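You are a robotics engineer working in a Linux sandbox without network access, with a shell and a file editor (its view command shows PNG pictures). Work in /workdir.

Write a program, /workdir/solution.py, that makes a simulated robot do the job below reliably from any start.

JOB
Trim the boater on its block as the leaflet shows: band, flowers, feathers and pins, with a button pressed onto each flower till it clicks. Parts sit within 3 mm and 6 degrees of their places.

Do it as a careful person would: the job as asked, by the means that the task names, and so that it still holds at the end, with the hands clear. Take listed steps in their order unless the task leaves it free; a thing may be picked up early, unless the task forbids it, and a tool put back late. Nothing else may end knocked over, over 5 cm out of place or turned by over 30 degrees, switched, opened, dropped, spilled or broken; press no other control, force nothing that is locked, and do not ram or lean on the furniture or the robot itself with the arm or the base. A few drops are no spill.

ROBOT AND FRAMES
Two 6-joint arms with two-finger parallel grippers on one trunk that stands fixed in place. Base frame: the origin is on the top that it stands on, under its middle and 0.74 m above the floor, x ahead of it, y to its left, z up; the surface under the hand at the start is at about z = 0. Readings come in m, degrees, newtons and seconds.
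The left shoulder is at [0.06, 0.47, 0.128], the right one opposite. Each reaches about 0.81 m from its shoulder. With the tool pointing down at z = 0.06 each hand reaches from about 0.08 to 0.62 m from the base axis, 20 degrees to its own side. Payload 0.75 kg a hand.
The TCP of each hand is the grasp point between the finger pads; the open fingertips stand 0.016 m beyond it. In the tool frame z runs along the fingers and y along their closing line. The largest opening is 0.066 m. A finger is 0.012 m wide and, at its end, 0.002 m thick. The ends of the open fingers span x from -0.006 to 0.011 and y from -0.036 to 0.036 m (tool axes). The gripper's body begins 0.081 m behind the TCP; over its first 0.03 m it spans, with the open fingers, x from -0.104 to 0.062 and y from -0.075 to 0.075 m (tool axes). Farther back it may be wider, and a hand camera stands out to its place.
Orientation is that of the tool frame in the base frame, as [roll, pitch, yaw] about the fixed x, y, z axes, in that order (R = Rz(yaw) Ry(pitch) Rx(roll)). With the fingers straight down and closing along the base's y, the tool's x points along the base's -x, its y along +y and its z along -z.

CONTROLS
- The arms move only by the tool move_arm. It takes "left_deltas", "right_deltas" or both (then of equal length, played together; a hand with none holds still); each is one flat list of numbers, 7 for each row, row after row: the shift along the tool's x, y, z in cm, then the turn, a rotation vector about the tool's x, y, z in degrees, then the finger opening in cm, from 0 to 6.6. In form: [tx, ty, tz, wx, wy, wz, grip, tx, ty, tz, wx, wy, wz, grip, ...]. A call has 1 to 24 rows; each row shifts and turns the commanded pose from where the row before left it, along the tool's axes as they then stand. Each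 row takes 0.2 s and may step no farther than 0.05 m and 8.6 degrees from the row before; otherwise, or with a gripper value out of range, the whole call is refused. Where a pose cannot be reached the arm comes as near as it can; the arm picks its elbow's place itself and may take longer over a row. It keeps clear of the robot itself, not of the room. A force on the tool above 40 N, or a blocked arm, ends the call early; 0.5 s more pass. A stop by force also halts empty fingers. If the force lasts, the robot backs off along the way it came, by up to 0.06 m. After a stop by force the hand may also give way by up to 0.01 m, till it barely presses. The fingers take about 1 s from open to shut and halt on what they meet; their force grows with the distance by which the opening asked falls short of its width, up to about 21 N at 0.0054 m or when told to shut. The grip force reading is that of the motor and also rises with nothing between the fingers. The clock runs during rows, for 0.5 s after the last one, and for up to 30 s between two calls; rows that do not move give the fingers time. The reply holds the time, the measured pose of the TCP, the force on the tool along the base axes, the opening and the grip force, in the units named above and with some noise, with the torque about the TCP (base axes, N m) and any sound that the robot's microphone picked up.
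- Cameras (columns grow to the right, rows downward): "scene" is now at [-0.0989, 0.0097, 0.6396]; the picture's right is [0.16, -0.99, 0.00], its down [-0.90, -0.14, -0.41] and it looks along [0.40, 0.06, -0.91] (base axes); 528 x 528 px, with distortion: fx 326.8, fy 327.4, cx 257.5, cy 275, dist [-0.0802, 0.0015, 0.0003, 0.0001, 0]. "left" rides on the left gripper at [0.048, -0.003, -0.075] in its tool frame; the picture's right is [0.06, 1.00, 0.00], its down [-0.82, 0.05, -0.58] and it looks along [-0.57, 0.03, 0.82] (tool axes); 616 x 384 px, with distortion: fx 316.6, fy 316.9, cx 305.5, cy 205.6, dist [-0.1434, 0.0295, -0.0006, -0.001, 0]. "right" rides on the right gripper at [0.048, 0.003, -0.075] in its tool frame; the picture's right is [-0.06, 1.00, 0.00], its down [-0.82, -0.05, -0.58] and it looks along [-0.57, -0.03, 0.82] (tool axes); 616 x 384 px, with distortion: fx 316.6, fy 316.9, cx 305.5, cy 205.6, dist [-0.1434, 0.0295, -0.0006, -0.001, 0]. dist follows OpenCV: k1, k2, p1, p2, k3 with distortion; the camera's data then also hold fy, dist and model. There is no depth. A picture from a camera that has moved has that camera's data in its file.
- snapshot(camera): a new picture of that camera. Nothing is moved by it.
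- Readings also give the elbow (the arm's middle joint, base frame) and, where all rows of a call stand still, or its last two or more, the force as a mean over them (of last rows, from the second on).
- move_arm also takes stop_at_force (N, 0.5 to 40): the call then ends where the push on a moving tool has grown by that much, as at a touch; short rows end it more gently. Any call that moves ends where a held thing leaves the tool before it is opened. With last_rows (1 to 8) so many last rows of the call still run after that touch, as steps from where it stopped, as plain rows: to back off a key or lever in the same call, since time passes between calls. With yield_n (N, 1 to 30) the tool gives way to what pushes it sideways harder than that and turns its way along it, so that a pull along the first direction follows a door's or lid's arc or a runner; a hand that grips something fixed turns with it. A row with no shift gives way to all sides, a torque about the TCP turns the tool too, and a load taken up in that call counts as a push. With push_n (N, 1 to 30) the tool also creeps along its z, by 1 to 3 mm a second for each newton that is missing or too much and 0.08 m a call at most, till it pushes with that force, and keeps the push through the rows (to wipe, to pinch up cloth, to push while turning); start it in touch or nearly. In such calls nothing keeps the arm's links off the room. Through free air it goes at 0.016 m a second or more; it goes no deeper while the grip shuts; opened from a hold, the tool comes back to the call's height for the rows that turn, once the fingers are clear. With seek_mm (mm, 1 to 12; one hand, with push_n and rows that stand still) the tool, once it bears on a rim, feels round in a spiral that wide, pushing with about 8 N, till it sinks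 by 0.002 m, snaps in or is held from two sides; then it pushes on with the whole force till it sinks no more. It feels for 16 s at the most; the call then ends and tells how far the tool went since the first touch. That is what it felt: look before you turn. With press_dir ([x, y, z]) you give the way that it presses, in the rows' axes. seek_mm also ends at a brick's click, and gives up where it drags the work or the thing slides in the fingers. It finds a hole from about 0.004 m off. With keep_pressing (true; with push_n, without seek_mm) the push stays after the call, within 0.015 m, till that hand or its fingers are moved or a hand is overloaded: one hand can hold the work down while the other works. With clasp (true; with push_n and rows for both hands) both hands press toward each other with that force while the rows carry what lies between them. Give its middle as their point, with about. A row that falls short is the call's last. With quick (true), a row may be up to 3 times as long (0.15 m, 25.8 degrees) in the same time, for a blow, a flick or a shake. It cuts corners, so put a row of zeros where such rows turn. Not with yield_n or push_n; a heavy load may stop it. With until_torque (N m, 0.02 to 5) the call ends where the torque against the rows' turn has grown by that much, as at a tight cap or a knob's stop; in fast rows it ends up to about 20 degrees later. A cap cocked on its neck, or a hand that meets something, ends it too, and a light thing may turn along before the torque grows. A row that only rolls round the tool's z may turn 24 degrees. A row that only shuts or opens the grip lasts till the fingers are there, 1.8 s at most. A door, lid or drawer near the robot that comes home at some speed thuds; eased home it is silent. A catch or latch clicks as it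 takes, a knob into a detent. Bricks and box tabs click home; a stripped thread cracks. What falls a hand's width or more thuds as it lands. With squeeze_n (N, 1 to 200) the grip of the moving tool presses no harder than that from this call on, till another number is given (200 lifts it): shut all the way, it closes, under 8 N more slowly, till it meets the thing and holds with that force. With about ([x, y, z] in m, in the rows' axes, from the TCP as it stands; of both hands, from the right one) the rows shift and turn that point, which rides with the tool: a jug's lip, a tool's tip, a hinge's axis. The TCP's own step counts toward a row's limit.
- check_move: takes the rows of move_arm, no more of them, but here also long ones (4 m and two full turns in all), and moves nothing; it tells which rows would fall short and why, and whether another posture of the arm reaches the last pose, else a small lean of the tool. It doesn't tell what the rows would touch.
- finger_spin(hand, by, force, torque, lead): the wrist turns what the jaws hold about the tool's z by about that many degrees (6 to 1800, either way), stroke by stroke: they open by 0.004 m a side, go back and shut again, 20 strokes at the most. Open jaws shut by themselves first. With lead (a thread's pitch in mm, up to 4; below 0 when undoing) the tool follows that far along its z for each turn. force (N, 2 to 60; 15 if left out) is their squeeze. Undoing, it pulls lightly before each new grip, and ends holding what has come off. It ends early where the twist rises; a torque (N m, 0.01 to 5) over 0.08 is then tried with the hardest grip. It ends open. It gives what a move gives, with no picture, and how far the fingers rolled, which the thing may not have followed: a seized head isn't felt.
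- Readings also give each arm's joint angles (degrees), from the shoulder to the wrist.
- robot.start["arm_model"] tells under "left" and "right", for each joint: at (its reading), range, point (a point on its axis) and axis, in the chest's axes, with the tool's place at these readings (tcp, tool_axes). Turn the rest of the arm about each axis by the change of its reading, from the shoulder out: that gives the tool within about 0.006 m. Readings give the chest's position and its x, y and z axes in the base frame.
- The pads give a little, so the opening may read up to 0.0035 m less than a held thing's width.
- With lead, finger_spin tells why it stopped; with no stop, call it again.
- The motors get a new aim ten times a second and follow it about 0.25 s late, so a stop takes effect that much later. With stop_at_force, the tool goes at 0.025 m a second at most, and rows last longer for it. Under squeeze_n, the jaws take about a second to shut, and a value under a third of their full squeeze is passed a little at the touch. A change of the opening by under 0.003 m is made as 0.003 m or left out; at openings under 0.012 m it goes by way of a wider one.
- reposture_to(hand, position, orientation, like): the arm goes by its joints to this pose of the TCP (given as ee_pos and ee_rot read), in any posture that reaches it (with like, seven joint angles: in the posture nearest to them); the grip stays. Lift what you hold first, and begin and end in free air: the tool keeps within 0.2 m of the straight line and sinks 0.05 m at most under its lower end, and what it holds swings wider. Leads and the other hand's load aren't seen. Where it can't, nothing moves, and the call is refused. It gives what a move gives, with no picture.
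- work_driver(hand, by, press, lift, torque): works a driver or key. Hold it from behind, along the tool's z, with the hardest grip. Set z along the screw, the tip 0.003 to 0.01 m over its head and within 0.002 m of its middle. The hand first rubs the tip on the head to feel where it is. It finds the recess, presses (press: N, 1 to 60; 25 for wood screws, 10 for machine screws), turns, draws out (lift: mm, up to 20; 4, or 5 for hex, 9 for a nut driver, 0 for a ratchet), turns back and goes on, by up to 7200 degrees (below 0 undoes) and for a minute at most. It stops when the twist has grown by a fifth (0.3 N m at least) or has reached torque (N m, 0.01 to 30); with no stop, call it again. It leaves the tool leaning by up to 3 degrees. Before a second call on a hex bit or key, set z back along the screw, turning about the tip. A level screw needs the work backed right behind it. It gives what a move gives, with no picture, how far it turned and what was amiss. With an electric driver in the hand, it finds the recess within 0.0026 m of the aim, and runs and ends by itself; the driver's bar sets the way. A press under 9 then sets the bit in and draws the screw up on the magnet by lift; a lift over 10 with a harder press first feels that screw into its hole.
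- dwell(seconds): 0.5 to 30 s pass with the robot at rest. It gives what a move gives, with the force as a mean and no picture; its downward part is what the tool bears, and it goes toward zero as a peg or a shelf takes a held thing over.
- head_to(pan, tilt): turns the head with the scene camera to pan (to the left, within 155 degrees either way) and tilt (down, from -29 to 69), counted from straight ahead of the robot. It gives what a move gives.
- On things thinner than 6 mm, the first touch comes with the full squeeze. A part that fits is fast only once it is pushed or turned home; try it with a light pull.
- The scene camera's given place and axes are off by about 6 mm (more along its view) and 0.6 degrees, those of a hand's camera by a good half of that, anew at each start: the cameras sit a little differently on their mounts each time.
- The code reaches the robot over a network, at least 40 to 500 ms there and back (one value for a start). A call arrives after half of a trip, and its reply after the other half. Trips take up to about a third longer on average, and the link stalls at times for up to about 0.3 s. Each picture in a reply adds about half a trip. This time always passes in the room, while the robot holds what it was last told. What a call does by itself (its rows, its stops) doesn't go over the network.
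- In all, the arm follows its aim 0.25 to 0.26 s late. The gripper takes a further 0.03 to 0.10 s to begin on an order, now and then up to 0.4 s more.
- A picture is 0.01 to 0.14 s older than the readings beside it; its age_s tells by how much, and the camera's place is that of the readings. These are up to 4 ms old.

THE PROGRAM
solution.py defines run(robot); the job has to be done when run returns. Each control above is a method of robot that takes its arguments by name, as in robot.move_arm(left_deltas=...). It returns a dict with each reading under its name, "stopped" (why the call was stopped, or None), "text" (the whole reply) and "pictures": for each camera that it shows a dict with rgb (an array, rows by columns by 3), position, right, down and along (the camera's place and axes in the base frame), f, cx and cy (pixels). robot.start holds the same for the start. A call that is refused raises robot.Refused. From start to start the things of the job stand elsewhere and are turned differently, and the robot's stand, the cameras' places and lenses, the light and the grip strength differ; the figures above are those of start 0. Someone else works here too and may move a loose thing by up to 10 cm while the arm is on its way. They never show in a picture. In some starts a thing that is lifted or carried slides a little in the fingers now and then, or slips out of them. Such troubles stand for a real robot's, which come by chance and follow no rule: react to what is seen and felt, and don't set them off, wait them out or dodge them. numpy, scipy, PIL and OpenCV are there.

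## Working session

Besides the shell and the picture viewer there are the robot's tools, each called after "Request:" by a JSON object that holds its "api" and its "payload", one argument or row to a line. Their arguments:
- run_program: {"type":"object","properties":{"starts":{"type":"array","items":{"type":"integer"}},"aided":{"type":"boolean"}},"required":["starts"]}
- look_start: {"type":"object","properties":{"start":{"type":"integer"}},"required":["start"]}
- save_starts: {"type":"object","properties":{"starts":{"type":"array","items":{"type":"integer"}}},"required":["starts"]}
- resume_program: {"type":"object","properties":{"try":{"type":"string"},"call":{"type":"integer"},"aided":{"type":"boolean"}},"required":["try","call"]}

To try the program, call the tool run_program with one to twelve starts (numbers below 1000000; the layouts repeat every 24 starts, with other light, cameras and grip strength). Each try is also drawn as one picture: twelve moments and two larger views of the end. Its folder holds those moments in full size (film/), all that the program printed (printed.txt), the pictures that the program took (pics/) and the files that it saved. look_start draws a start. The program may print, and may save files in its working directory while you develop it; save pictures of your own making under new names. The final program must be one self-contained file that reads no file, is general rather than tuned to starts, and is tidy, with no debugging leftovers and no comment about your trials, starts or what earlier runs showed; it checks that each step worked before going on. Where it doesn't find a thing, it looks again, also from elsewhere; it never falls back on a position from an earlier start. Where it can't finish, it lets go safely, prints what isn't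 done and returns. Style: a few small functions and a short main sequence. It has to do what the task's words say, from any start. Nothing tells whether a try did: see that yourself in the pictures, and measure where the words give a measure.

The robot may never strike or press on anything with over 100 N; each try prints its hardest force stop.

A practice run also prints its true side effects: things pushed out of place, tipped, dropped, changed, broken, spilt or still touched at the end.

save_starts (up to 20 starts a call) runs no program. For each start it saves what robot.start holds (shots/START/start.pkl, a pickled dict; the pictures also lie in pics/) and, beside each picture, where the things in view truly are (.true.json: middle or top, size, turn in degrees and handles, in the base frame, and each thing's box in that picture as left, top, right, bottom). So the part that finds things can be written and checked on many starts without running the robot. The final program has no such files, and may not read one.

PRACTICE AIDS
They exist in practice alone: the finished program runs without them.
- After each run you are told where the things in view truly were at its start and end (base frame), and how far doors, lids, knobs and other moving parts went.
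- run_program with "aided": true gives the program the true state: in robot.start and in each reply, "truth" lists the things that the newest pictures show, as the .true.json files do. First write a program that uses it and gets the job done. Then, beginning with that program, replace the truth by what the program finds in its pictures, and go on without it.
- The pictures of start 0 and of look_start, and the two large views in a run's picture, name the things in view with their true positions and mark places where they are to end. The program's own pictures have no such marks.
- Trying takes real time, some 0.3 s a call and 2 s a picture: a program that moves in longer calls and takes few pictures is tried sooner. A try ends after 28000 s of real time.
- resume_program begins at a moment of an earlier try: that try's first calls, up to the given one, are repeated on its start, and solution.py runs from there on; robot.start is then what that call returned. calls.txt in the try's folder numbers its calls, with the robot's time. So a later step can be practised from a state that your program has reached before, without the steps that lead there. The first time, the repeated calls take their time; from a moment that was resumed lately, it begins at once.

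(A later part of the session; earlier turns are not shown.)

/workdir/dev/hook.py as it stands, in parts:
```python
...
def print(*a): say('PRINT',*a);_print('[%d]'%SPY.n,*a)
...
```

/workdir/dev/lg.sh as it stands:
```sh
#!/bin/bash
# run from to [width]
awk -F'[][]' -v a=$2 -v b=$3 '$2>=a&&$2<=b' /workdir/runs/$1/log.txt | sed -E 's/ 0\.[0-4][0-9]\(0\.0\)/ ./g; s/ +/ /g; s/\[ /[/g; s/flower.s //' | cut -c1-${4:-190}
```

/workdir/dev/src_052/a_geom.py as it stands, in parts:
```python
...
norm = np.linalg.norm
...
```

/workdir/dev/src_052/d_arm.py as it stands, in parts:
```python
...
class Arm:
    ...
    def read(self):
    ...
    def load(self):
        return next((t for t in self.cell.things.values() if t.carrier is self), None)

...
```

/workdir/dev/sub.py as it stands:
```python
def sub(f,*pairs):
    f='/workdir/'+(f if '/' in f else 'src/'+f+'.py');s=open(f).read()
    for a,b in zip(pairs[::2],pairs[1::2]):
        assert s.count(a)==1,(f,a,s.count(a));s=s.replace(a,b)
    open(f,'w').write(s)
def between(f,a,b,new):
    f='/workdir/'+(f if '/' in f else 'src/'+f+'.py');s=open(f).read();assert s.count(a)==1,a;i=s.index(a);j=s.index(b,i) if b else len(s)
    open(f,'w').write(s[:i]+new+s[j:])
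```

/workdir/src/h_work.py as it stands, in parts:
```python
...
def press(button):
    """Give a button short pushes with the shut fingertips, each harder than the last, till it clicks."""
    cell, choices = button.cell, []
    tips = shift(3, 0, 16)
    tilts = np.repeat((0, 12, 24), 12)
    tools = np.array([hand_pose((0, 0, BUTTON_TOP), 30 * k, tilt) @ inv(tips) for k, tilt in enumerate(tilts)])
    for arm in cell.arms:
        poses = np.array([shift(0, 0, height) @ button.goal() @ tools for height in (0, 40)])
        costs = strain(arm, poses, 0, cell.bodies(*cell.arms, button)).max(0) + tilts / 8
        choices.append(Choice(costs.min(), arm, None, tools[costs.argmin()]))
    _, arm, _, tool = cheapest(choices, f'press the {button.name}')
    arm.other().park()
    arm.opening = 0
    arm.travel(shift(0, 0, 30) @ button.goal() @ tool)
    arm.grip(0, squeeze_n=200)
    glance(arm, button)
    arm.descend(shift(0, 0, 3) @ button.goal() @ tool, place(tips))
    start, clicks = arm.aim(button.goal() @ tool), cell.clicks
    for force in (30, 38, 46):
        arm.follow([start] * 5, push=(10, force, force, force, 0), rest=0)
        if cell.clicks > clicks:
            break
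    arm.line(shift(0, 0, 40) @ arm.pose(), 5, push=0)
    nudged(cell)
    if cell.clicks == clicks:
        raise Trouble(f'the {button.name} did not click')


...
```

Request:
{"api": "run_program", "payload": {
  "starts": [310,311,312,313,314,315,316,317,318,319]
}}

```text
start 310: the program ran to its end; ended at 1295 s after 705 calls; force stops 0; side effects: none; picture: runs/052_start310/film.png
truly, at the start (base frame, m): navy hat band middle [0.136, 0.235, 0.013], turned 175.0 degrees; green feather middle [0.382, 0.335, 0.07], turned -90.0 degrees; pearl hat pin middle [0.38, 0.235, 0.038], turned -90.0 degrees; purple feather middle [0.382, 0.285, 0.07], turned -90.0 degrees; pearl hat pin middle [0.38, 0.185, 0.038], turned -90.0 degrees; red felt flower middle [0.105, -0.079, 0.006], turned -92.0 degrees; yellow felt flower middle [0.374, -0.165, 0.006], turned 110.0 degrees; pink felt flower middle [0.038, -0.245, 0.006], turned -173.0 degrees; blue felt flower middle [0.312, -0.299, 0.006], turned 22.0 degrees; gilt press button middle [0.216, -0.164, 0.007], turned -122.0 degrees; gilt press button middle [0.3, -0.195, 0.007], turned -172.0 degrees; gilt press button middle [0.05, -0.144, 0.007], turned -75.0 degrees; gilt press button middle [0.112, -0.2, 0.007], turned 121.0 degrees; plain boater middle [0.292, -0.03, 0.055], turned -90.0 degrees; feather holder middle [0.38, 0.26, 0.014], turned -90.0 degrees; leaflet middle [0.552, -0.191, 0.133], turned -90.0 degrees
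truly, at the end (base frame, m): navy hat band middle [0.292, -0.035, 0.038], turned -89.0 degrees; green feather middle [0.275, -0.124, 0.093], turned -1.0 degrees; pearl hat pin middle [0.309, 0.064, 0.061], turned -120.0 degrees; purple feather middle [0.313, -0.124, 0.093], turned -1.0 degrees; pearl hat pin middle [0.272, 0.063, 0.061], turned -87.0 degrees; red felt flower middle [0.231, 0.058, 0.031], turned -30.0 degrees; yellow felt flower middle [0.197, 0.002, 0.031], turned 151.0 degrees; pink felt flower middle [0.197, -0.066, 0.031], turned -149.0 degrees; blue felt flower middle [0.233, -0.12, 0.031], turned -149.0 degrees; gilt press button middle [0.231, 0.058, 0.044], turned -85.0 degrees; gilt press button middle [0.233, -0.12, 0.044], turned -79.0 degrees; gilt press button middle [0.197, -0.066, 0.044], turned -73.0 degrees; gilt press button middle [0.196, 0.003, 0.044], turned 122.0 degrees; long brim piece middle [0.29, -0.52, 0.012], turned 0.0 degrees; short brim piece middle [0.29, -0.44, 0.012], turned 90.0 degrees; short brim piece middle [0.29, -0.6, 0.012], turned 90.0 degrees
[705] The boater is trimmed.
[705] calls 705 pictures 150 time 1294.8 cpu 168 MB 242

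start 311: the program ran to its end; ended at 1537 s after 734 calls; force stops 1, the hardest at 40 N; side effects: none; picture: runs/052_start311/film.png
truly, at the start (base frame, m): navy hat band middle [0.149, 0.288, 0.013], turned -141.0 degrees; green feather middle [0.379, 0.316, 0.07], turned -88.0 degrees; pearl hat pin middle [0.381, 0.216, 0.038], turned -88.0 degrees; purple feather middle [0.381, 0.266, 0.07], turned -88.0 degrees; pearl hat pin middle [0.383, 0.166, 0.038], turned -88.0 degrees; red felt flower middle [0.09, -0.173, 0.006], turned 86.0 degrees; yellow felt flower middle [0.367, -0.267, 0.006], turned -63.0 degrees; pink felt flower middle [0.389, -0.362, 0.006], turned -158.0 degrees; blue felt flower middle [0.193, -0.227, 0.006], turned -44.0 degrees; gilt press button middle [0.091, 0.042, 0.007], turned -12.0 degrees; gilt press button middle [0.266, -0.187, 0.007], turned 145.0 degrees; gilt press button middle [0.051, -0.283, 0.007], turned 18.0 degrees; gilt press button middle [0.368, -0.193, 0.007], turned 78.0 degrees; plain boater middle [0.292, -0.03, 0.055], turned -90.0 degrees; feather holder middle [0.38, 0.241, 0.014], turned -88.0 degrees; leaflet middle [0.542, -0.19, 0.133], turned -88.0 degrees
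truly, at the end (base frame, m): navy hat band middle [0.292, -0.034, 0.038], turned -87.0 degrees; green feather middle [0.278, -0.124, 0.093], turned 2.0 degrees; pearl hat pin middle [0.305, 0.065, 0.061], turned -119.0 degrees; purple feather middle [0.315, -0.122, 0.093], turned 4.0 degrees; pearl hat pin middle [0.267, 0.063, 0.061], turned -24.0 degrees; red felt flower middle [0.227, 0.056, 0.031], turned 152.0 degrees; yellow felt flower middle [0.194, 0.0, 0.031], turned -27.0 degrees; pink felt flower middle [0.198, -0.068, 0.031], turned -31.0 degrees; blue felt flower middle [0.235, -0.121, 0.031], turned -27.0 degrees; gilt press button middle [0.195, 0.0, 0.044], turned -69.0 degrees; gilt press button middle [0.198, -0.069, 0.044], turned 91.0 degrees; gilt press button middle [0.235, -0.121, 0.044], turned -39.0 degrees; gilt press button middle [0.227, 0.056, 0.044], turned 168.0 degrees; long brim piece middle [0.29, -0.52, 0.012], turned 0.0 degrees; short brim piece middle [0.29, -0.44, 0.012], turned 90.0 degrees; short brim piece middle [0.29, -0.6, 0.012], turned 90.0 degrees
[337] the left arm was stopped: stopped in row 4 (left hand): the force on the tool passed its limit at 40 N (the readings are from after the stop); the commanded pose is now the measured one; trying again
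[398] the blue flower's button is not where it was; trying again
[734] The boater is trimmed.
[734] calls 734 pictures 159 time 1537.2 cpu 182 MB 246

start 312: the program ran to its end; ended at 1307 s after 696 calls; force stops 2, the hardest at 41 N; side effects: none; picture: runs/052_start312/film.png
truly, at the start (base frame, m): navy hat band middle [0.162, 0.279, 0.013], turned -178.0 degrees; green feather middle [0.352, 0.391, 0.07], turned -83.0 degrees; pearl hat pin middle [0.362, 0.292, 0.038], turned -83.0 degrees; purple feather middle [0.358, 0.341, 0.07], turned -83.0 degrees; pearl hat pin middle [0.368, 0.242, 0.038], turned -83.0 degrees; red felt flower middle [0.157, -0.089, 0.006], turned -156.0 degrees; yellow felt flower middle [0.096, 0.114, 0.006], turned -107.0 degrees; pink felt flower middle [0.046, -0.182, 0.006], turned -106.0 degrees; blue felt flower middle [0.196, -0.249, 0.006], turned 85.0 degrees; gilt press button middle [0.227, -0.194, 0.007], turned 107.0 degrees; gilt press button middle [0.267, -0.234, 0.007], turned -24.0 degrees; gilt press button middle [0.379, -0.23, 0.007], turned 63.0 degrees; gilt press button middle [0.291, -0.19, 0.007], turned 103.0 degrees; plain boater middle [0.292, 0.02, 0.055], turned -90.0 degrees; feather holder middle [0.359, 0.316, 0.014], turned -83.0 degrees; leaflet middle [0.537, -0.153, 0.133], turned -92.0 degrees
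truly, at the end (base frame, m): navy hat band middle [0.292, 0.015, 0.038], turned -89.0 degrees; green feather middle [0.274, -0.073, 0.093], turned -2.0 degrees; pearl hat pin middle [0.309, 0.115, 0.061], turned -88.0 degrees; purple feather middle [0.312, -0.073, 0.093], turned 3.0 degrees; pearl hat pin middle [0.271, 0.114, 0.061], turned 148.0 degrees; red felt flower middle [0.231, 0.108, 0.031], turned -92.0 degrees; yellow felt flower middle [0.196, 0.053, 0.031], turned -91.0 degrees; pink felt flower middle [0.196, -0.016, 0.031], turned -150.0 degrees; blue felt flower middle [0.231, -0.069, 0.031], turned -89.0 degrees; gilt press button middle [0.231, 0.108, 0.044], turned 104.0 degrees; gilt press button middle [0.196, -0.015, 0.044], turned -53.0 degrees; gilt press button middle [0.196, 0.053, 0.044], turned -176.0 degrees; gilt press button middle [0.232, -0.07, 0.044], turned 165.0 degrees; long brim piece middle [0.29, -0.47, 0.012], turned 0.0 degrees; short brim piece middle [0.29, -0.55, 0.012], turned 90.0 degrees; short brim piece middle [0.29, -0.39, 0.012], turned 90.0 degrees
[270] the left arm was stopped: stopped in row 4 (left hand): the force on the tool passed its limit at 41 N (the readings are from after the stop); the commanded pose is now the measured one; trying again
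[464] the right arm was stopped: stopped in row 5 (right hand): the force on the tool passed its limit at 40 N (the readings are from after the stop); the commanded pose is now the measured one; trying again
[696] The boater is trimmed.
[696] calls 696 pictures 160 time 1307.3 cpu 184 MB 252

start 313: the program ran to its end; ended at 1530 s after 744 calls; force stops 0; side effects: none; picture: runs/052_start313/film.png
truly, at the start (base frame, m): navy hat band middle [0.148, 0.227, 0.013], turned 2.0 degrees; green feather middle [0.37, 0.34, 0.07], turned -89.0 degrees; pearl hat pin middle [0.369, 0.24, 0.038], turned -89.0 degrees; purple feather middle [0.37, 0.29, 0.07], turned -89.0 degrees; pearl hat pin middle [0.37, 0.19, 0.038], turned -89.0 degrees; red felt flower middle [0.105, -0.049, 0.006], turned -14.0 degrees; yellow felt flower middle [0.055, -0.249, 0.006], turned 1.0 degrees; pink felt flower middle [0.393, -0.163, 0.006], turned -178.0 degrees; blue felt flower middle [0.3, -0.285, 0.006], turned -97.0 degrees; gilt press button middle [0.301, -0.21, 0.007], turned 34.0 degrees; gilt press button middle [0.239, -0.276, 0.007], turned -28.0 degrees; gilt press button middle [0.206, -0.223, 0.007], turned 82.0 degrees; gilt press button middle [0.046, -0.162, 0.007], turned 157.0 degrees; leaflet middle [0.532, -0.215, 0.133], turned -90.0 degrees; plain boater middle [0.292, -0.03, 0.055], turned -90.0 degrees; feather holder middle [0.369, 0.265, 0.014], turned -89.0 degrees
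truly, at the end (base frame, m): navy hat band middle [0.292, -0.033, 0.038], turned -91.0 degrees; green feather middle [0.272, -0.122, 0.093], turned 0.0 degrees; pearl hat pin middle [0.312, 0.066, 0.061], turned -119.0 degrees; purple feather middle [0.309, -0.122, 0.093], turned 1.0 degrees; pearl hat pin middle [0.274, 0.066, 0.061], turned -90.0 degrees; red felt flower middle [0.231, 0.059, 0.031], turned 149.0 degrees; yellow felt flower middle [0.196, 0.005, 0.031], turned 30.0 degrees; pink felt flower middle [0.195, -0.064, 0.031], turned -90.0 degrees; blue felt flower middle [0.231, -0.118, 0.031], turned -30.0 degrees; gilt press button middle [0.196, -0.064, 0.044], turned 64.0 degrees; gilt press button middle [0.231, -0.118, 0.044], turned 32.0 degrees; gilt press button middle [0.232, 0.059, 0.044], turned 141.0 degrees; gilt press button middle [0.196, 0.005, 0.044], turned 128.0 degrees; long brim piece middle [0.29, -0.52, 0.012], turned 0.0 degrees; short brim piece middle [0.29, -0.44, 0.012], turned 90.0 degrees; short brim piece middle [0.29, -0.6, 0.012], turned 90.0 degrees
[72] the red flower is not where it was; trying again
[744] The boater is trimmed.
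[744] calls 744 pictures 170 time 1530.1 cpu 203 MB 248

start 314: the program ran to its end; ended at 1292 s after 744 calls; force stops 1, the hardest at 40 N; side effects: none; picture: runs/052_start314/film.png
truly, at the start (base frame, m): navy hat band middle [0.177, 0.261, 0.013], turned 152.0 degrees; green feather middle [0.371, 0.372, 0.07], turned -90.0 degrees; pearl hat pin middle [0.369, 0.272, 0.038], turned -90.0 degrees; purple feather middle [0.371, 0.322, 0.07], turned -90.0 degrees; pearl hat pin middle [0.369, 0.222, 0.038], turned -90.0 degrees; red felt flower middle [0.392, -0.208, 0.006], turned 31.0 degrees; yellow felt flower middle [0.112, -0.025, 0.006], turned 85.0 degrees; pink felt flower middle [0.358, -0.319, 0.006], turned 143.0 degrees; blue felt flower middle [0.128, -0.324, 0.006], turned -169.0 degrees; gilt press button middle [0.169, -0.073, 0.007], turned -86.0 degrees; gilt press button middle [0.406, -0.385, 0.007], turned -164.0 degrees; gilt press button middle [0.218, -0.248, 0.007], turned -99.0 degrees; gilt press button middle [0.283, -0.32, 0.007], turned 110.0 degrees; plain boater middle [0.292, -0.03, 0.055], turned -90.0 degrees; feather holder middle [0.369, 0.297, 0.014], turned -90.0 degrees; leaflet middle [0.526, 0.26, 0.133], turned 90.0 degrees
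truly, at the end (base frame, m): navy hat band middle [0.292, -0.036, 0.038], turned -88.0 degrees; green feather middle [0.276, -0.125, 0.093], turned 2.0 degrees; pearl hat pin middle [0.308, 0.063, 0.061], turned -118.0 degrees; purple feather middle [0.314, -0.124, 0.093], turned 2.0 degrees; pearl hat pin middle [0.27, 0.062, 0.061], turned -89.0 degrees; red felt flower middle [0.231, 0.057, 0.031], turned 90.0 degrees; yellow felt flower middle [0.196, 0.003, 0.031], turned 31.0 degrees; pink felt flower middle [0.197, -0.067, 0.031], turned 91.0 degrees; blue felt flower middle [0.232, -0.12, 0.031], turned -30.0 degrees; gilt press button middle [0.196, 0.003, 0.044], turned -86.0 degrees; gilt press button middle [0.233, -0.12, 0.044], turned -43.0 degrees; gilt press button middle [0.231, 0.057, 0.044], turned -9.0 degrees; gilt press button middle [0.197, -0.066, 0.044], turned 165.0 degrees; long brim piece middle [0.29, -0.52, 0.012], turned 0.0 degrees; short brim piece middle [0.29, -0.44, 0.012], turned 90.0 degrees; short brim piece middle [0.29, -0.6, 0.012], turned 90.0 degrees
[145] the pink flower is not where it was; trying again
[457] the right arm was stopped: stopped in row 5 (right hand): the force on the tool passed its limit at 40 N (the readings are from after the stop); the commanded pose is now the measured one; trying again
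[744] The boater is trimmed.
[744] calls 744 pictures 166 time 1291.6 cpu 185 MB 523

start 315: the program ran to its end; ended at 1410 s after 708 calls; force stops 0; side effects: none; picture: runs/052_start315/film.png
truly, at the start (base frame, m): navy hat band middle [0.192, 0.245, 0.013], turned 81.0 degrees; green feather middle [0.384, 0.337, 0.07], turned -92.0 degrees; pearl hat pin middle [0.379, 0.238, 0.038], turned -92.0 degrees; purple feather middle [0.382, 0.287, 0.07], turned -92.0 degrees; pearl hat pin middle [0.377, 0.188, 0.038], turned -92.0 degrees; red felt flower middle [0.328, -0.312, 0.006], turned 146.0 degrees; yellow felt flower middle [0.051, -0.249, 0.006], turned -162.0 degrees; pink felt flower middle [0.12, 0.034, 0.006], turned -136.0 degrees; blue felt flower middle [0.077, -0.097, 0.006], turned -48.0 degrees; gilt press button middle [0.409, -0.228, 0.007], turned -104.0 degrees; gilt press button middle [0.243, -0.33, 0.007], turned -52.0 degrees; gilt press button middle [0.13, -0.2, 0.007], turned 108.0 degrees; gilt press button middle [0.323, -0.224, 0.007], turned 115.0 degrees; plain boater middle [0.292, -0.03, 0.055], turned -90.0 degrees; feather holder middle [0.38, 0.263, 0.014], turned -92.0 degrees; leaflet middle [0.552, -0.249, 0.133], turned -91.0 degrees
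truly, at the end (base frame, m): navy hat band middle [0.292, -0.036, 0.038], turned -90.0 degrees; green feather middle [0.273, -0.125, 0.093], turned 0.0 degrees; pearl hat pin middle [0.311, 0.062, 0.061], turned -122.0 degrees; purple feather middle [0.312, -0.125, 0.093], turned 0.0 degrees; pearl hat pin middle [0.273, 0.062, 0.061], turned -93.0 degrees; red felt flower middle [0.231, 0.057, 0.031], turned 89.0 degrees; yellow felt flower middle [0.197, 0.003, 0.031], turned 152.0 degrees; pink felt flower middle [0.197, -0.066, 0.031], turned -89.0 degrees; blue felt flower middle [0.232, -0.12, 0.031], turned -149.0 degrees; gilt press button middle [0.196, 0.003, 0.044], turned -45.0 degrees; gilt press button middle [0.232, -0.12, 0.044], turned 40.0 degrees; gilt press button middle [0.231, 0.057, 0.044], turned 170.0 degrees; gilt press button middle [0.197, -0.066, 0.044], turned 175.0 degrees; long brim piece middle [0.29, -0.52, 0.012], turned 0.0 degrees; short brim piece middle [0.29, -0.44, 0.012], turned 90.0 degrees; short brim piece middle [0.29, -0.6, 0.012], turned 90.0 degrees
[708] The boater is trimmed.
[708] calls 708 pictures 155 time 1409.9 cpu 174 MB 252

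start 316: the program ran to its end; ended at 1570 s after 859 calls; force stops 0; side effects: none; picture: runs/052_start316/film.png
truly, at the start (base frame, m): navy hat band middle [0.267, 0.457, 0.013], turned -96.0 degrees; green feather middle [0.432, 0.48, 0.07], turned -97.0 degrees; pearl hat pin middle [0.419, 0.38, 0.038], turned -97.0 degrees; purple feather middle [0.426, 0.43, 0.07], turned -97.0 degrees; pearl hat pin middle [0.413, 0.331, 0.038], turned -97.0 degrees; red felt flower middle [0.244, -0.065, 0.006], turned -100.0 degrees; yellow felt flower middle [0.45, -0.211, 0.006], turned 55.0 degrees; pink felt flower middle [0.152, 0.139, 0.006], turned -103.0 degrees; blue felt flower middle [0.345, -0.08, 0.006], turned 159.0 degrees; gilt press button middle [0.417, -0.134, 0.007], turned 50.0 degrees; gilt press button middle [0.466, -0.035, 0.007], turned 17.0 degrees; gilt press button middle [0.342, -0.167, 0.007], turned 67.0 degrees; gilt press button middle [0.283, -0.165, 0.007], turned -9.0 degrees; plain boater middle [0.342, 0.12, 0.055], turned -90.0 degrees; feather holder middle [0.422, 0.405, 0.014], turned -97.0 degrees; leaflet middle [0.599, -0.107, 0.133], turned -88.0 degrees
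truly, at the end (base frame, m): navy hat band middle [0.343, 0.114, 0.038], turned -89.0 degrees; green feather middle [0.326, 0.025, 0.093], turned 1.0 degrees; pearl hat pin middle [0.36, 0.214, 0.061], turned -115.0 degrees; purple feather middle [0.363, 0.026, 0.093], turned 0.0 degrees; pearl hat pin middle [0.321, 0.213, 0.061], turned -116.0 degrees; red felt flower middle [0.282, 0.208, 0.031], turned -28.0 degrees; yellow felt flower middle [0.246, 0.153, 0.031], turned 30.0 degrees; pink felt flower middle [0.247, 0.085, 0.031], turned -29.0 degrees; blue felt flower middle [0.282, 0.031, 0.031], turned 150.0 degrees; gilt press button middle [0.246, 0.154, 0.044], turned 137.0 degrees; gilt press button middle [0.281, 0.031, 0.043], turned 52.0 degrees; gilt press button middle [0.282, 0.208, 0.044], turned 139.0 degrees; gilt press button middle [0.246, 0.085, 0.044], turned -74.0 degrees; long brim piece middle [0.34, -0.53, 0.012], turned 0.0 degrees; short brim piece middle [0.34, -0.45, 0.012], turned 90.0 degrees; long brim piece middle [0.34, -0.37, 0.012], turned 0.0 degrees
[142] the yellow flower is not where it was; trying again
[859] The boater is trimmed.
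[859] calls 859 pictures 194 time 1570.4 cpu 205 MB 787

start 317: the program ran to its end; ended at 1264 s after 703 calls; force stops 1, the hardest at 44 N; side effects: none; picture: runs/052_start317/film.png
truly, at the start (base frame, m): navy hat band middle [0.146, 0.231, 0.013], turned 163.0 degrees; green feather middle [0.365, 0.338, 0.07], turned -92.0 degrees; pearl hat pin middle [0.361, 0.238, 0.038], turned -92.0 degrees; purple feather middle [0.364, 0.288, 0.07], turned -92.0 degrees; pearl hat pin middle [0.359, 0.188, 0.038], turned -92.0 degrees; red felt flower middle [0.076, -0.186, 0.006], turned 145.0 degrees; yellow felt flower middle [0.27, -0.364, 0.006], turned 85.0 degrees; pink felt flower middle [0.316, -0.256, 0.006], turned 61.0 degrees; blue felt flower middle [0.122, -0.349, 0.006], turned 109.0 degrees; gilt press button middle [0.197, -0.212, 0.007], turned -17.0 degrees; gilt press button middle [0.394, -0.231, 0.007], turned -145.0 degrees; gilt press button middle [0.242, -0.205, 0.007], turned 99.0 degrees; gilt press button middle [0.151, -0.205, 0.007], turned -12.0 degrees; plain boater middle [0.292, -0.03, 0.055], turned -90.0 degrees; leaflet middle [0.543, -0.256, 0.133], turned -93.0 degrees; feather holder middle [0.361, 0.263, 0.014], turned -92.0 degrees
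truly, at the end (base frame, m): navy hat band middle [0.29, -0.036, 0.038], turned -91.0 degrees; green feather middle [0.27, -0.124, 0.093], turned 0.0 degrees; pearl hat pin middle [0.311, 0.063, 0.061], turned -97.0 degrees; purple feather middle [0.307, -0.125, 0.093], turned 1.0 degrees; pearl hat pin middle [0.273, 0.063, 0.061], turned -66.0 degrees; red felt flower middle [0.231, 0.059, 0.031], turned -91.0 degrees; yellow felt flower middle [0.196, 0.006, 0.031], turned 149.0 degrees; pink felt flower middle [0.194, -0.063, 0.031], turned 152.0 degrees; blue felt flower middle [0.229, -0.119, 0.031], turned -90.0 degrees; gilt press button middle [0.23, -0.118, 0.044], turned 45.0 degrees; gilt press button middle [0.195, -0.064, 0.044], turned -25.0 degrees; gilt press button middle [0.232, 0.059, 0.044], turned -173.0 degrees; gilt press button middle [0.196, 0.005, 0.044], turned 45.0 degrees; long brim piece middle [0.29, -0.52, 0.012], turned 0.0 degrees; short brim piece middle [0.29, -0.44, 0.012], turned 90.0 degrees; short brim piece middle [0.29, -0.6, 0.012], turned 90.0 degrees
[170] the pink flower is not where it was; trying again
[349] the right arm was stopped: stopped in row 4 (right hand): the force on the tool passed its limit at 44 N (the readings are from after the stop); the commanded pose is now the measured one; trying again
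[703] The boater is trimmed.
[703] calls 703 pictures 153 time 1263.6 cpu 182 MB 252

start 318: the program ran to its end; ended at 1384 s after 780 calls; force stops 0; side effects: none; picture: runs/052_start318/film.png
truly, at the start (base frame, m): navy hat band middle [0.154, 0.247, 0.013], turned -105.0 degrees; green feather middle [0.423, 0.39, 0.07], turned -104.0 degrees; pearl hat pin middle [0.398, 0.293, 0.038], turned -104.0 degrees; purple feather middle [0.412, 0.341, 0.07], turned -104.0 degrees; pearl hat pin middle [0.386, 0.244, 0.038], turned -104.0 degrees; red felt flower middle [0.191, -0.293, 0.006], turned 3.0 degrees; yellow felt flower middle [0.349, -0.273, 0.006], turned -50.0 degrees; pink felt flower middle [0.178, 0.005, 0.006], turned -106.0 degrees; blue felt flower middle [0.414, -0.166, 0.006], turned -84.0 degrees; gilt press button middle [0.153, -0.139, 0.007], turned -160.0 degrees; gilt press button middle [0.453, -0.389, 0.007], turned -32.0 degrees; gilt press button middle [0.279, -0.21, 0.007], turned -179.0 degrees; gilt press button middle [0.365, -0.373, 0.007], turned 104.0 degrees; plain boater middle [0.342, -0.03, 0.055], turned -90.0 degrees; leaflet middle [0.586, -0.219, 0.133], turned -90.0 degrees; leaflet middle [0.576, 0.26, 0.133], turned 90.0 degrees
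truly, at the end (base frame, m): navy hat band middle [0.342, -0.034, 0.038], turned -89.0 degrees; green feather middle [0.325, -0.124, 0.093], turned 1.0 degrees; pearl hat pin middle [0.358, 0.065, 0.061], turned -93.0 degrees; purple feather middle [0.364, -0.122, 0.093], turned -1.0 degrees; pearl hat pin middle [0.321, 0.064, 0.061], turned 150.0 degrees; red felt flower middle [0.281, 0.058, 0.031], turned -90.0 degrees; yellow felt flower middle [0.246, 0.004, 0.031], turned 31.0 degrees; pink felt flower middle [0.247, -0.065, 0.031], turned 150.0 degrees; blue felt flower middle [0.282, -0.119, 0.031], turned -150.0 degrees; gilt press button middle [0.247, -0.065, 0.044], turned 110.0 degrees; gilt press button middle [0.246, 0.003, 0.044], turned -3.0 degrees; gilt press button middle [0.282, -0.119, 0.044], turned -119.0 degrees; gilt press button middle [0.281, 0.058, 0.044], turned -44.0 degrees; long brim piece middle [0.34, -0.52, 0.012], turned 0.0 degrees; short brim piece middle [0.34, -0.44, 0.012], turned 90.0 degrees; short brim piece middle [0.34, -0.6, 0.012], turned 90.0 degrees
[105] the red flower is not where it was; trying again
[620] the green feather is not where it was; trying again
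[629] the green feather is not where it was; trying again
[780] The boater is trimmed.
[780] calls 780 pictures 178 time 1384.4 cpu 194 MB 605

start 319: the program ran to its end; ended at 1321 s after 779 calls; force stops 0; side effects: none; picture: runs/052_start319/film.png
truly, at the start (base frame, m): navy hat band middle [0.212, 0.291, 0.013], turned 95.0 degrees; green feather middle [0.39, 0.434, 0.07], turned -86.0 degrees; pearl hat pin middle [0.396, 0.334, 0.038], turned -86.0 degrees; purple feather middle [0.394, 0.384, 0.07], turned -86.0 degrees; pearl hat pin middle [0.399, 0.284, 0.038], turned -86.0 degrees; red felt flower middle [0.09, -0.207, 0.006], turned -154.0 degrees; yellow felt flower middle [0.395, -0.247, 0.006], turned 3.0 degrees; pink felt flower middle [0.172, -0.228, 0.006], turned -72.0 degrees; blue felt flower middle [0.13, 0.015, 0.006], turned -39.0 degrees; gilt press button middle [0.458, -0.218, 0.007], turned -130.0 degrees; gilt press button middle [0.12, -0.098, 0.007], turned 81.0 degrees; gilt press button middle [0.457, -0.354, 0.007], turned -103.0 degrees; gilt press button middle [0.159, -0.064, 0.007], turned -108.0 degrees; plain boater middle [0.342, 0.02, 0.055], turned -90.0 degrees; leaflet middle [0.601, -0.141, 0.133], turned -89.0 degrees; feather holder middle [0.394, 0.359, 0.014], turned -86.0 degrees
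truly, at the end (base frame, m): navy hat band middle [0.343, 0.015, 0.038], turned -91.0 degrees; green feather middle [0.322, -0.073, 0.093], turned -1.0 degrees; pearl hat pin middle [0.363, 0.114, 0.061], turned -89.0 degrees; purple feather middle [0.36, -0.074, 0.093], turned -1.0 degrees; pearl hat pin middle [0.325, 0.114, 0.061], turned -62.0 degrees; red felt flower middle [0.281, 0.109, 0.031], turned -89.0 degrees; yellow felt flower middle [0.246, 0.054, 0.031], turned 90.0 degrees; pink felt flower middle [0.246, -0.015, 0.031], turned -30.0 degrees; blue felt flower middle [0.282, -0.069, 0.031], turned 90.0 degrees; gilt press button middle [0.281, 0.108, 0.044], turned -44.0 degrees; gilt press button middle [0.246, 0.054, 0.044], turned 170.0 degrees; gilt press button middle [0.281, -0.069, 0.044], turned -101.0 degrees; gilt press button middle [0.246, -0.015, 0.044], turned -108.0 degrees; long brim piece middle [0.34, -0.47, 0.012], turned 0.0 degrees; short brim piece middle [0.34, -0.55, 0.012], turned 90.0 degrees; short brim piece middle [0.34, -0.39, 0.012], turned 90.0 degrees
[779] The boater is trimmed.
[779] calls 779 pictures 172 time 1320.5 cpu 178 MB 626
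```

```bash
cd /workdir && cp -r src dev/src_052 && cat > dev/q3.py <<'E'
import pickle,glob,numpy as np,sys
for d in sorted(sum((glob.glob('runs/%s_start*'%r) for r in sys.argv[1:]),[])):
    try: L=pickle.load(open(d+'/dump.pk','rb'))['log']
    except Exception as e: continue
    out=[];cur=[]
    for i,(n,name,kw,o) in enumerate(L):
        side=[k for k in kw if k.endswith('_deltas')]
        pulse=False
        if side:
            r=np.reshape(kw[side[0]],(-1,7))
            pulse=r[0,6]==0 and len(r)>=5 and len(r)<=8 and np.abs(r[-2,:6]).max()<1e-6 and np.linalg.norm(r[-1,:3])>.5
        if pulse:
            h=str(o.get('heard'))
            cur.append('%s%s%s'%('%.0f'%(10*np.linalg.norm(r[-1,:3])),'*' if 'snap' in h or 'click' in h else '','!%s'%n if o['stopped'] else ''));s=side[0][0]
        elif cur: out.append(s+':'+','.join(cur));cur=[]
    print(d[5:],*out)
E
python3 dev/q3.py 052
```

```text
052_start310 r:45* r:39* r:32* r:29*
052_start311 r:46* l:38*!337 r:32* r:29*
052_start312 l:29*!270 r:44* r:37* r:33*!464
052_start313 r:46* r:39* r:32* r:29*
052_start314 r:47* r:39* r:32* r:29*!457
052_start315 r:46* r:39* r:32* r:29*
052_start316 l:25* l:27* l:32* r:45*
052_start317 r:47* r:40*!349 r:33* r:29*
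052_start318 l:36* r:40* r:34* r:31*
052_start319 l:31* l:35* l:42* r:35*
```

```bash
cd /workdir && bash dev/lg.sh 052_start311 330 348 200; echo; bash dev/lg.sh 052_start317 343 356 200; echo; bash dev/lg.sh 052_start318 612 645 200
```

```text
[331] glance l 1.00(0.2) 0.89(0.1) 0.94(0.1) 0.94(0.1) 0.92(0.0) 0.89(0.2) 1.00(0.1) yellow button [197. -0.8 36.9] yaw 32.8 tilt 0.3
[336] descend left 0.5 [-0.2 0.2 -0.5 0.1 -0.1 0.1] [-0.7, -0.6, 3.8]
[337] !! move_arm stopped in row 4 (left hand): the force on the tool passed its limit at 40 N (the readings
[337] PRINT the left arm was stopped: stopped in row 4 (left hand): the force on the tool passed its limit at 40 N (the readings are from after the stop); the commanded pose is now the measured one; t
[340] rest 0.98(0.7) 0.82(0.3) 0.92(0.3) 0.94(0.1) 0.81(0.7) 0.83(0.6) yellow flower [196.3 -1.4 25.2] yaw 32.6 tilt 0.5 off [-0.2 -0. 0.6 -0.4 -0.6 -0.1]
[340] inspected yellow flower True
[342] rest 1.00(0.4) 0.93(0.8) 0.79(0.4) 0.92(0.2) 0.91(0.9) 0.92(0.9) pink flower [199.6 -69.5 25.3] yaw 29.6 tilt 1.0 off [0.1 0.3 0.8 -0.2 -1.1 -3.3]
[342] inspected pink flower True
[342] GRIP pink button right 1 17.7
[347] first r 1.00(0.6) 1.00(0.2) 0.67(0.2) . . 0.86(0.6) 1.00(16.2) 0.97(1.6) pink button [268.4 -187.7 -0. ] yaw 0.0 tilt 0.0
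[347] GRIP pink button right 0 5.2

[343] glance r 0.97(0.2) 0.87(0.2) 0.91(0.0) 0.91(0.0) . 0.87(0.1) 1.00(0.3) yellow button [189. 6.3 38.3] yaw 28.7 tilt 1.0
[348] descend left -0.5 [0.2 0.3 0.5 0. -0. -0.1] [1.4, 1.0, 2.4]
[349] !! move_arm stopped in row 4 (right hand): the force on the tool passed its limit at 44 N (the reading
[349] PRINT the right arm was stopped: stopped in row 4 (right hand): the force on the tool passed its limit at 44 N (the readings are from after the stop); the commanded pose is now the measured one;
[355] rest 1.00(0.5) 0.89(0.2) 0.93(0.2) 0.95(0.0) 0.80(0.4) 0.87(0.7) yellow flower [188.6 6.3 25.7] yaw 28.1 tilt 0.5 off [0.1 0.3 0.6 -1. -0.5 -0.7]
[355] inspected yellow flower True

[612] rest 0.95(0.5) 0.97(0.2) 0.87(0.3) 0.93(0.1) . 0.75(0.5) 1.00(1.1) second pin [318.9 65.1 50.6] yaw -88.2 tilt 1.9 off [-0.9 -0.2 0.4 -0.3 1.8 0.4]
[612] let go hat band
[616] rest . . . . . . 1.00(0.9) 0.88(2.3) green feather [421.3 390.4 29.8] yaw -103.5 tilt 0.4 off [110.7 512.4 -19.2 0.1 0.1 -105. ]
[616] inspected green feather False
[616] GRIP green feather left 7 12.3
[620] PRINT the green feather is not where it was; trying again
[623] survey hath(340,-29) holh(403,317) eas0(672,259) eas1(483,-218) eas2(487,-698)
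[625] rest . . . . . . 0.99(1.1) 0.92(1.4) green feather [420.7 390.6 30.6] yaw -103.4 tilt 0.2 off [110.3 512.8 -18.4 0.3 -0.1 -104.9]
[625] inspected green feather False
[625] GRIP green feather left 7 14.3
[629] PRINT the green feather is not where it was; trying again
[632] survey hath(340,-29) holh(403,317) eas0(672,260) eas1(484,-218) eas2(487,-698)
[634] rest . . . . . . 0.98(1.2) 0.93(1.1) green feather [420.2 390.6 31.3] yaw -103.0 tilt 0.6 off [109.9 512.8 -17.6 0.8 -0.9 -104.5]
[634] inspected green feather False
[634] GRIP green feather left 7 15.1
[638] first l . . . . . . . 0.78(2.2) green feather [419.8 390.4 30. ] yaw -104.0 tilt 1.3
[638] GRIP green feather left 7 12.9
[640] glance l . . . . . . 0.67(0.2) green feather [419.8 390.4 30.1] yaw -104.3 tilt 1.1
[644] descend left -0.4 [0.3 -0. 0.2 0. 0.5 -0. ] [2.5, -2.5, 1.5]
[645] closed 3.5 [0.3 -0.1 0.6 -0.2 0.3 0. ]
```

```bash
cd /workdir && python3 - <<'E'
exec(open('dev/sub.py').read())
sub('h_work','for force in (30, 38, 46):','for force in (24, 30, 37):')
E
cat dev/t4.py | head -30; python3 - <<'E'
import pickle
D=pickle.load(open('/workdir/runs/052_start318/dump.pk','rb'))
for s in D['shots']:
    if 612<s['n']<645: print(s['n'],s['side'],['%.2f'%f['share'] for f in s['fits']])
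E
```

```text
exec(open('/workdir/dev/lib.py').read())
def rundir(a): return sorted(glob.glob(f'/workdir/runs/*{a}'))[-1]
def getdump(run): return pickle.load(open(run+'/dump.pk','rb'))
def shot_view(s):
    pic=dict(rgb=cv2.imdecode(s['jpg'],1),f=s['focus'][0],fy=s['focus'][1],cx=s['middle'][0],cy=s['middle'][1],dist=s['dist'])
    return View(s['side'],pic,lambda:s['cam'],s['covers'])
def shots(run,ns,out='pics/a.png',cols=3,crop=None,k=1,marks=True):
    D=getdump(run);ims=[]
    for s in D['shots']:
        if s['n'] not in ns: continue
        v=shot_view(s);im=big(v,k)
        for f in s['fits'] if marks else []: overlay(im,v,[Layer(*l) for l in f['shape']],v.pose()@f['after'],k,.8)
        if crop: im=im[crop[1]*k:crop[3]*k,crop[0]*k:crop[2]*k].copy()
        cv2.putText(im,str(s['n'])+' '+' '.join('%.2f'%f['share'] for f in s['fits']),(3,14),0,.5,(0,255,255),1);ims.append(im)
    mont(ims,out,cols)
if __name__=='__main__':
    run=rundir(sys.argv[1]);ns=[int(x) for x in sys.argv[2].split(',')]
    shots(run,ns,cols=int(sys.argv[3]) if len(sys.argv)>3 else 3,crop=eval(sys.argv[4]) if len(sys.argv)>4 else None,k=int(sys.argv[5]) if len(sys.argv)>5 else 1,marks=len(sys.argv)<7)
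616 left ['0.00', '0.00', '0.00', '0.00', '0.00', '0.00', '1.00', '0.88']
620 left ['0.00', '0.00', '0.00', '0.00', '0.00', '0.00', '0.00', '0.26']
623 scene ['1.00', '1.00']
625 left ['0.00', '0.00', '0.00', '0.00', '0.00', '0.00', '0.99', '0.92']
629 left ['0.00', '0.00', '0.00', '0.00', '0.00', '0.00', '0.00', '0.42']
632 scene ['1.00', '1.00']
634 left ['0.00', '0.00', '0.00', '0.00', '0.00', '0.00', '0.98', '0.93']
638 left ['0.00', '0.00', '0.00', '0.00', '0.00', '0.00', '0.00', '0.78']
640 left ['0.00', '0.00', '0.00', '0.00', '0.00', '0.00', '0.67']
```

```bash
cd /workdir && python3 dev/t4.py 052_start318 616,620,629,638 2
```

```text
(no output)
```

View /workdir/pics/a.png

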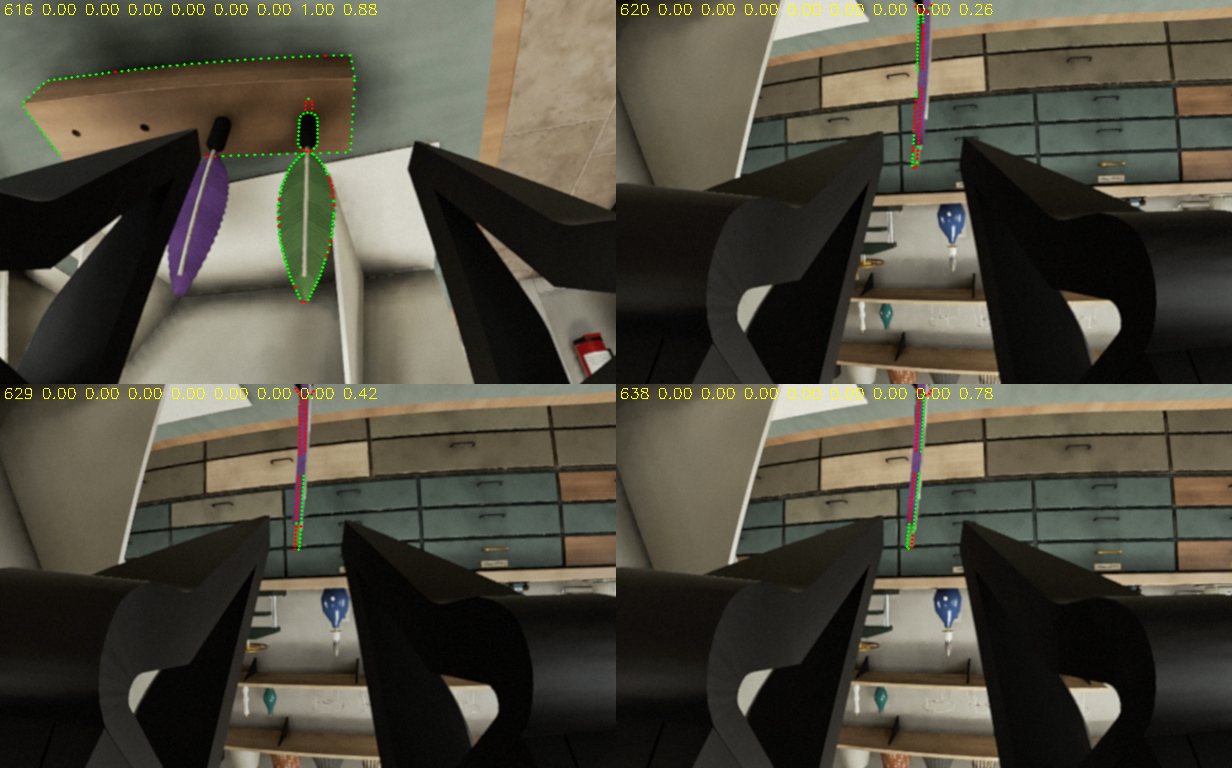

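```bash
cd /workdir && cat src/g_plan.py
```

```text
# ---------------------------------------------------------------- choosing poses

STANDOFF, DETOUR, HOPELESS = 70, 5, 60
Choice = namedtuple('Choice', 'cost arm grip tool')


def strain(arm, poses, width, bodies):
    """What each of these tool poses costs an arm, for lack of reach or of room."""
    q = arm.aim(poses.reshape(-1, 4, 4))
    margin = joint_margin(q)
    cost, able = np.full(len(q), np.inf), margin > 2
    if able.any():
        hand, forearm = arm.points(q[able], width)
        scale = 1 + np.maximum(-hand_points(width)[:, 2], 0) / 50
        hand_gaps, arm_gaps = np.minimum(gaps_to(bodies, hand), hand[..., 2] + 8), gaps_to(bodies, forearm) - 35
        gaps, blocked = np.hstack([hand_gaps / scale, arm_gaps / 4]), np.hstack([hand_gaps, arm_gaps]).min(1) < -3
        clutter = (clutter_gaps(arm.cell, hand) / scale).min(1)
        cost[able] = (np.maximum(25 - margin[able], 0) / 10) ** 2 + (np.maximum(5 - gaps.min(1), 0) / 1.8) ** 2
        cost[able] += np.maximum(6 - clutter, 0) + norm(q[able] - arm.q, axis=1) / 200 + HOPELESS * blocked
    return cost.reshape(poses.shape[:-2])


def access(arm, part, grip, tools, rise, *skip):
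    """What it costs to hold a part at each of these tool poses, to come there and to leave. A part
    comes out of a seat by a `rise`, and off the table along the fingers."""
    bodies = arm.cell.bodies(*arm.cell.arms, part, *skip)
    back = [tools @ shift(0, 0, -way) for way in (0, 12, 30, STANDOFF)]
    up = [shift(0, 0, way) @ tools for way in (rise / 2, rise + 30) if rise]
    cost = strain(arm, np.array(back + up), grip.opening, bodies).max(0) + grip.cost
    if not rise:
        cloud = apply(np.array(back[1:3]) @ inv(grip.tool), part.cloud)
        cost += 2 * np.maximum(1 - gaps_to(bodies, cloud).min((0, 2)), 0)
    return cost


def ways_to_hold(part, T, rise, arms, grips, jitter=0):
    """For each arm and grip, the best way to hold a part that has the pose T, or each of a column of poses."""
    choices = []
    for arm in arms:
        for grip in grips:
            tools = part.turns @ grip.tool
            costs = np.atleast_2d(access(arm, part, grip, T @ tools, rise)).max(0) + jitter * rng.random(len(tools))
            choices.append(Choice(costs.min(), arm, grip, tools[costs.argmin()]))
    return choices


def cheapest(choices, what):
    best = min(choices, key=lambda choice: choice.cost, default=None)
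    if best is None or best.cost > HOPELESS:
        raise Trouble(f'there is no way to {what}')
    return best


def ways_to_set(part):
    choices = ways_to_hold(part, part.goal(), part.kind.entry, part.cell.arms, part.grips)
    return [choice if choice.grip.sets else choice._replace(cost=np.inf) for choice in choices]


def crowding(one, other):
    """What it costs to have both hands on a part, with these grips."""
    tools = np.array([other.tool @ shift(0, 0, -way) for way in (0, STANDOFF / 2, STANDOFF)])
    gap = gaps_to(hand_bodies(one.tool, one.opening), apply(tools, hand_points(other.opening))).min()
    return (max(25 - gap, 0) / 4) ** 2


def onward(part, settings):
    """For each arm and grip, the cost of getting the part to its place from there: at once, or
    after it was taken anew. A part that can stand is set down for that, the others are handed over."""
    def anew(way, other):
        if part.kind.tip and not way.grip.lean:
            return crowding(way.grip, other.grip) if other.arm is not way.arm else np.inf
        return 0

    able = [other for other in settings if other.cost < HOPELESS]
    return [min([way.cost] + [DETOUR + other.cost + anew(way, other) for other in able]) for way in settings]


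def choose_grip(part, rest):
    rise = part.kind.entry if part.carrier else 0
    choices = ways_to_hold(part, part.pose(), rise, part.cell.arms, part.grips, 2 * part.troubles)
    return cheapest([c._replace(cost=c.cost + more) for c, more in zip(choices, rest)], f'take the {part.name}')


def choose_relay(arm, part):
    """A free place on the table where this arm can leave a part for a better grip."""
    cell, grip = part.cell, part.grip
    lean = from_step(np.r_[0, 0, 0, grip.lean * grip.tool[:3, 1]])
    height = max(-apply(lean, part.cloud)[:, 2].min(), 12 - apply(lean @ grip.tool, np.vstack(HOUSING))[:, 2].min())
    spots = np.vstack([shift(*point) @ turn('z', range(0, 360, 30)) @ lean
                       for point in block((70, 400), (-210, 360), (height, height), 30)])
    cloud = apply(spots, part.cloud)
    room = np.minimum(gaps_to(cell.bodies(*cell.arms, part), cloud), clutter_gaps(cell, cloud)).min(1)
    costs = norm(place(spots) - (130, 0, 0), axis=1) / 50 + (np.maximum((55 if grip.lean else 35) - room, 0) / 8) ** 2
    costs += 2 * part.troubles * rng.random(len(costs))
    spots, costs = spots[np.argsort(costs)[:900]], np.sort(costs)[:900]
    costs += access(arm, part, grip, spots @ grip.tool, 0) - grip.cost
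    best, choices = min(ways_to_set(part), key=lambda way: way.cost), []
    for k in np.argsort(costs)[:60]:
        take = 0 if grip.lean else ways_to_hold(part, spots[k], 0, [best.arm], [best.grip])[0].cost
        choices.append(Choice(costs[k] + min(take, HOPELESS / 2), arm, grip, spots[k]))
    return cheapest(choices, f'set the {part.name} down').tool


def choose_meeting(giver, part):
    """Where to hold out a part, and the other hand's grip on it."""
    taker, bodies, choices = giver.other(), part.cell.bodies(*part.cell.arms, part), []
    places = np.array([shift(x, y, z) @ turn('z', yaw) for x in (150, 200, 250) for y in (-60, 0, 60)
                       for z in (130, 170) for yaw in range(0, 360, 15)])
    held = inv(part.local())
    giving = strain(giver, np.array([places @ held @ shift(0, 0, -way) for way in (0, STANDOFF)]), 24, bodies).max(0)
    for way in ways_to_set(part):
        if way.arm is taker and way.cost < HOPELESS:
            tools = np.array([way.grip.tool @ shift(0, 0, -back) for back in (0, STANDOFF)])
            costs = giving + strain(taker, places @ tools[:, None], way.grip.opening, bodies).max(0)
            cost = costs.min() + way.cost + crowding(part.grip, way.grip)
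            choices.append(Choice(cost, taker, way.grip, places[costs.argmin()]))
    return cheapest(choices, f'hand the {part.name} over')


def vantages(point, distance, yaws, tilts):
    """Tool poses whose camera sees a point past the fingertips."""
    ahead = np.array([48, 0, -75]) + distance * np.array([-0.34, 0, 0.94])
    return np.array([hand_pose(point, yaw, tilt) @ shift(*-ahead) for yaw in yaws for tilt in tilts])


def view_from(arms, point, distance, yaw=None, tilt=15, opening=66, shunned=()):
    """Take a picture of a point with a hand camera, about from that side, with that lean and
    not from near the shunned places."""
    cell, choices = arms[0].cell, []
    yaws, tilts = np.arange(-180, 180, 20), np.arange(0, 46, 15)
    poses = vantages(point, distance, yaws, tilts)
    wish = (abs(wrap(yaws - (yaws if yaw is None else yaw)))[:, None] / 20 + abs(tilts - tilt) / 15).ravel()
    for arm in arms:
        bodies = cell.bodies(*cell.arms)
        costs = wish + 5 * strain(arm, shift(0, 0, -20) @ poses, 66, bodies)
        for eye in shunned:
            costs += 25 * np.exp(-(norm(place(poses @ arm.mount()) - eye, axis=1) / (0.35 * distance)) ** 2)
        choices.append(Choice(costs.min(), arm, None, poses[costs.argmin()]))
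    _, arm, _, T = cheapest(choices, 'look there')
    arm.other().park()
    arm.opening = opening
    arm.travel(T, 30)
    return arm.snapshot()
```

```bash
cd /workdir && grep -h "GRIP.*feather" runs/0{37,40,42,52}_start*/log.txt | awk '{print $3,$5,$6}' | sort | uniq -c | sort -k2,2 -k1,1nr; grep -h -A0 "first.*feather" runs/0{37,40,42,52}_start*/log.txt | sed -E 's/.* ([01]\.[0-9]+)\([0-9.]+\) (green|purple).*/\2 \1/' | sort | awk '$2<0.85' | tr '\n' ';'; grep -l "feather is not where" runs/0{3,4,5}*_start*/log.txt
```

```text
     53 green left 3
      8 green left 7
      6 green left 6
      5 green left 2
      2 green right 17
      1 green left 39
      1 green left 40
     40 purple left 2
     22 purple left 3
     15 purple left 74
     10 purple left 69
      9 purple left 7
      8 purple left 64
      7 purple left 70
      3 purple left 65
      2 purple left 34
      2 purple left 39
      2 purple left 44
      2 purple left 75
      2 purple left 76
      2 purple right 64
      2 purple right 74
      1 purple left 66
      1 purple right 70
--;--;--;--;--;--;--;--;--;--;--;--;--;--;--;--;--;--;--;--;--;--;--;--;--;--;--;--;--;--;--;--;--;--;--;--;--;--;--;--;--;--;--;--;--;--;--;--;--;--;--;--;--;--;--;--;--;--;--;--;--;--;--;--;--;--;--;--;--;--;--;--;--;--;--;--;--;--;--;--;--;--;--;--;--;--;--;--;--;--;--;--;--;--;--;--;--;--;--;--;--;--;--;--;--;--;--;--;--;--;--;--;green 0.54;green 0.59;green 0.67;green 0.68;green 0.72;green 0.75;green 0.78;green 0.78;purple 0.56;purple 0.58;purple 0.60;purple 0.60;purple 0.62;purple 0.63;purple 0.64;purple 0.65;purple 0.68;purple 0.68;purple 0.69;purple 0.69;purple 0.70;purple 0.70;purple 0.71;purple 0.74;purple 0.76;purple 0.77;purple 0.78;purple 0.79;purple 0.80;purple 0.80;purple 0.81;purple 0.81;purple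 0.82;purple 0.82;purple 0.83;purple 0.83;purple 0.83;purple 0.83;purple 0.83;purple 0.84;purple 0.84;purple 0.84;purple 0.84;runs/031_start122/log.txt
runs/031_start123/log.txt
runs/031_start58/log.txt
runs/032_start126/log.txt
runs/033_start200/log.txt
runs/040_start222/log.txt
runs/052_start318/log.txt
```

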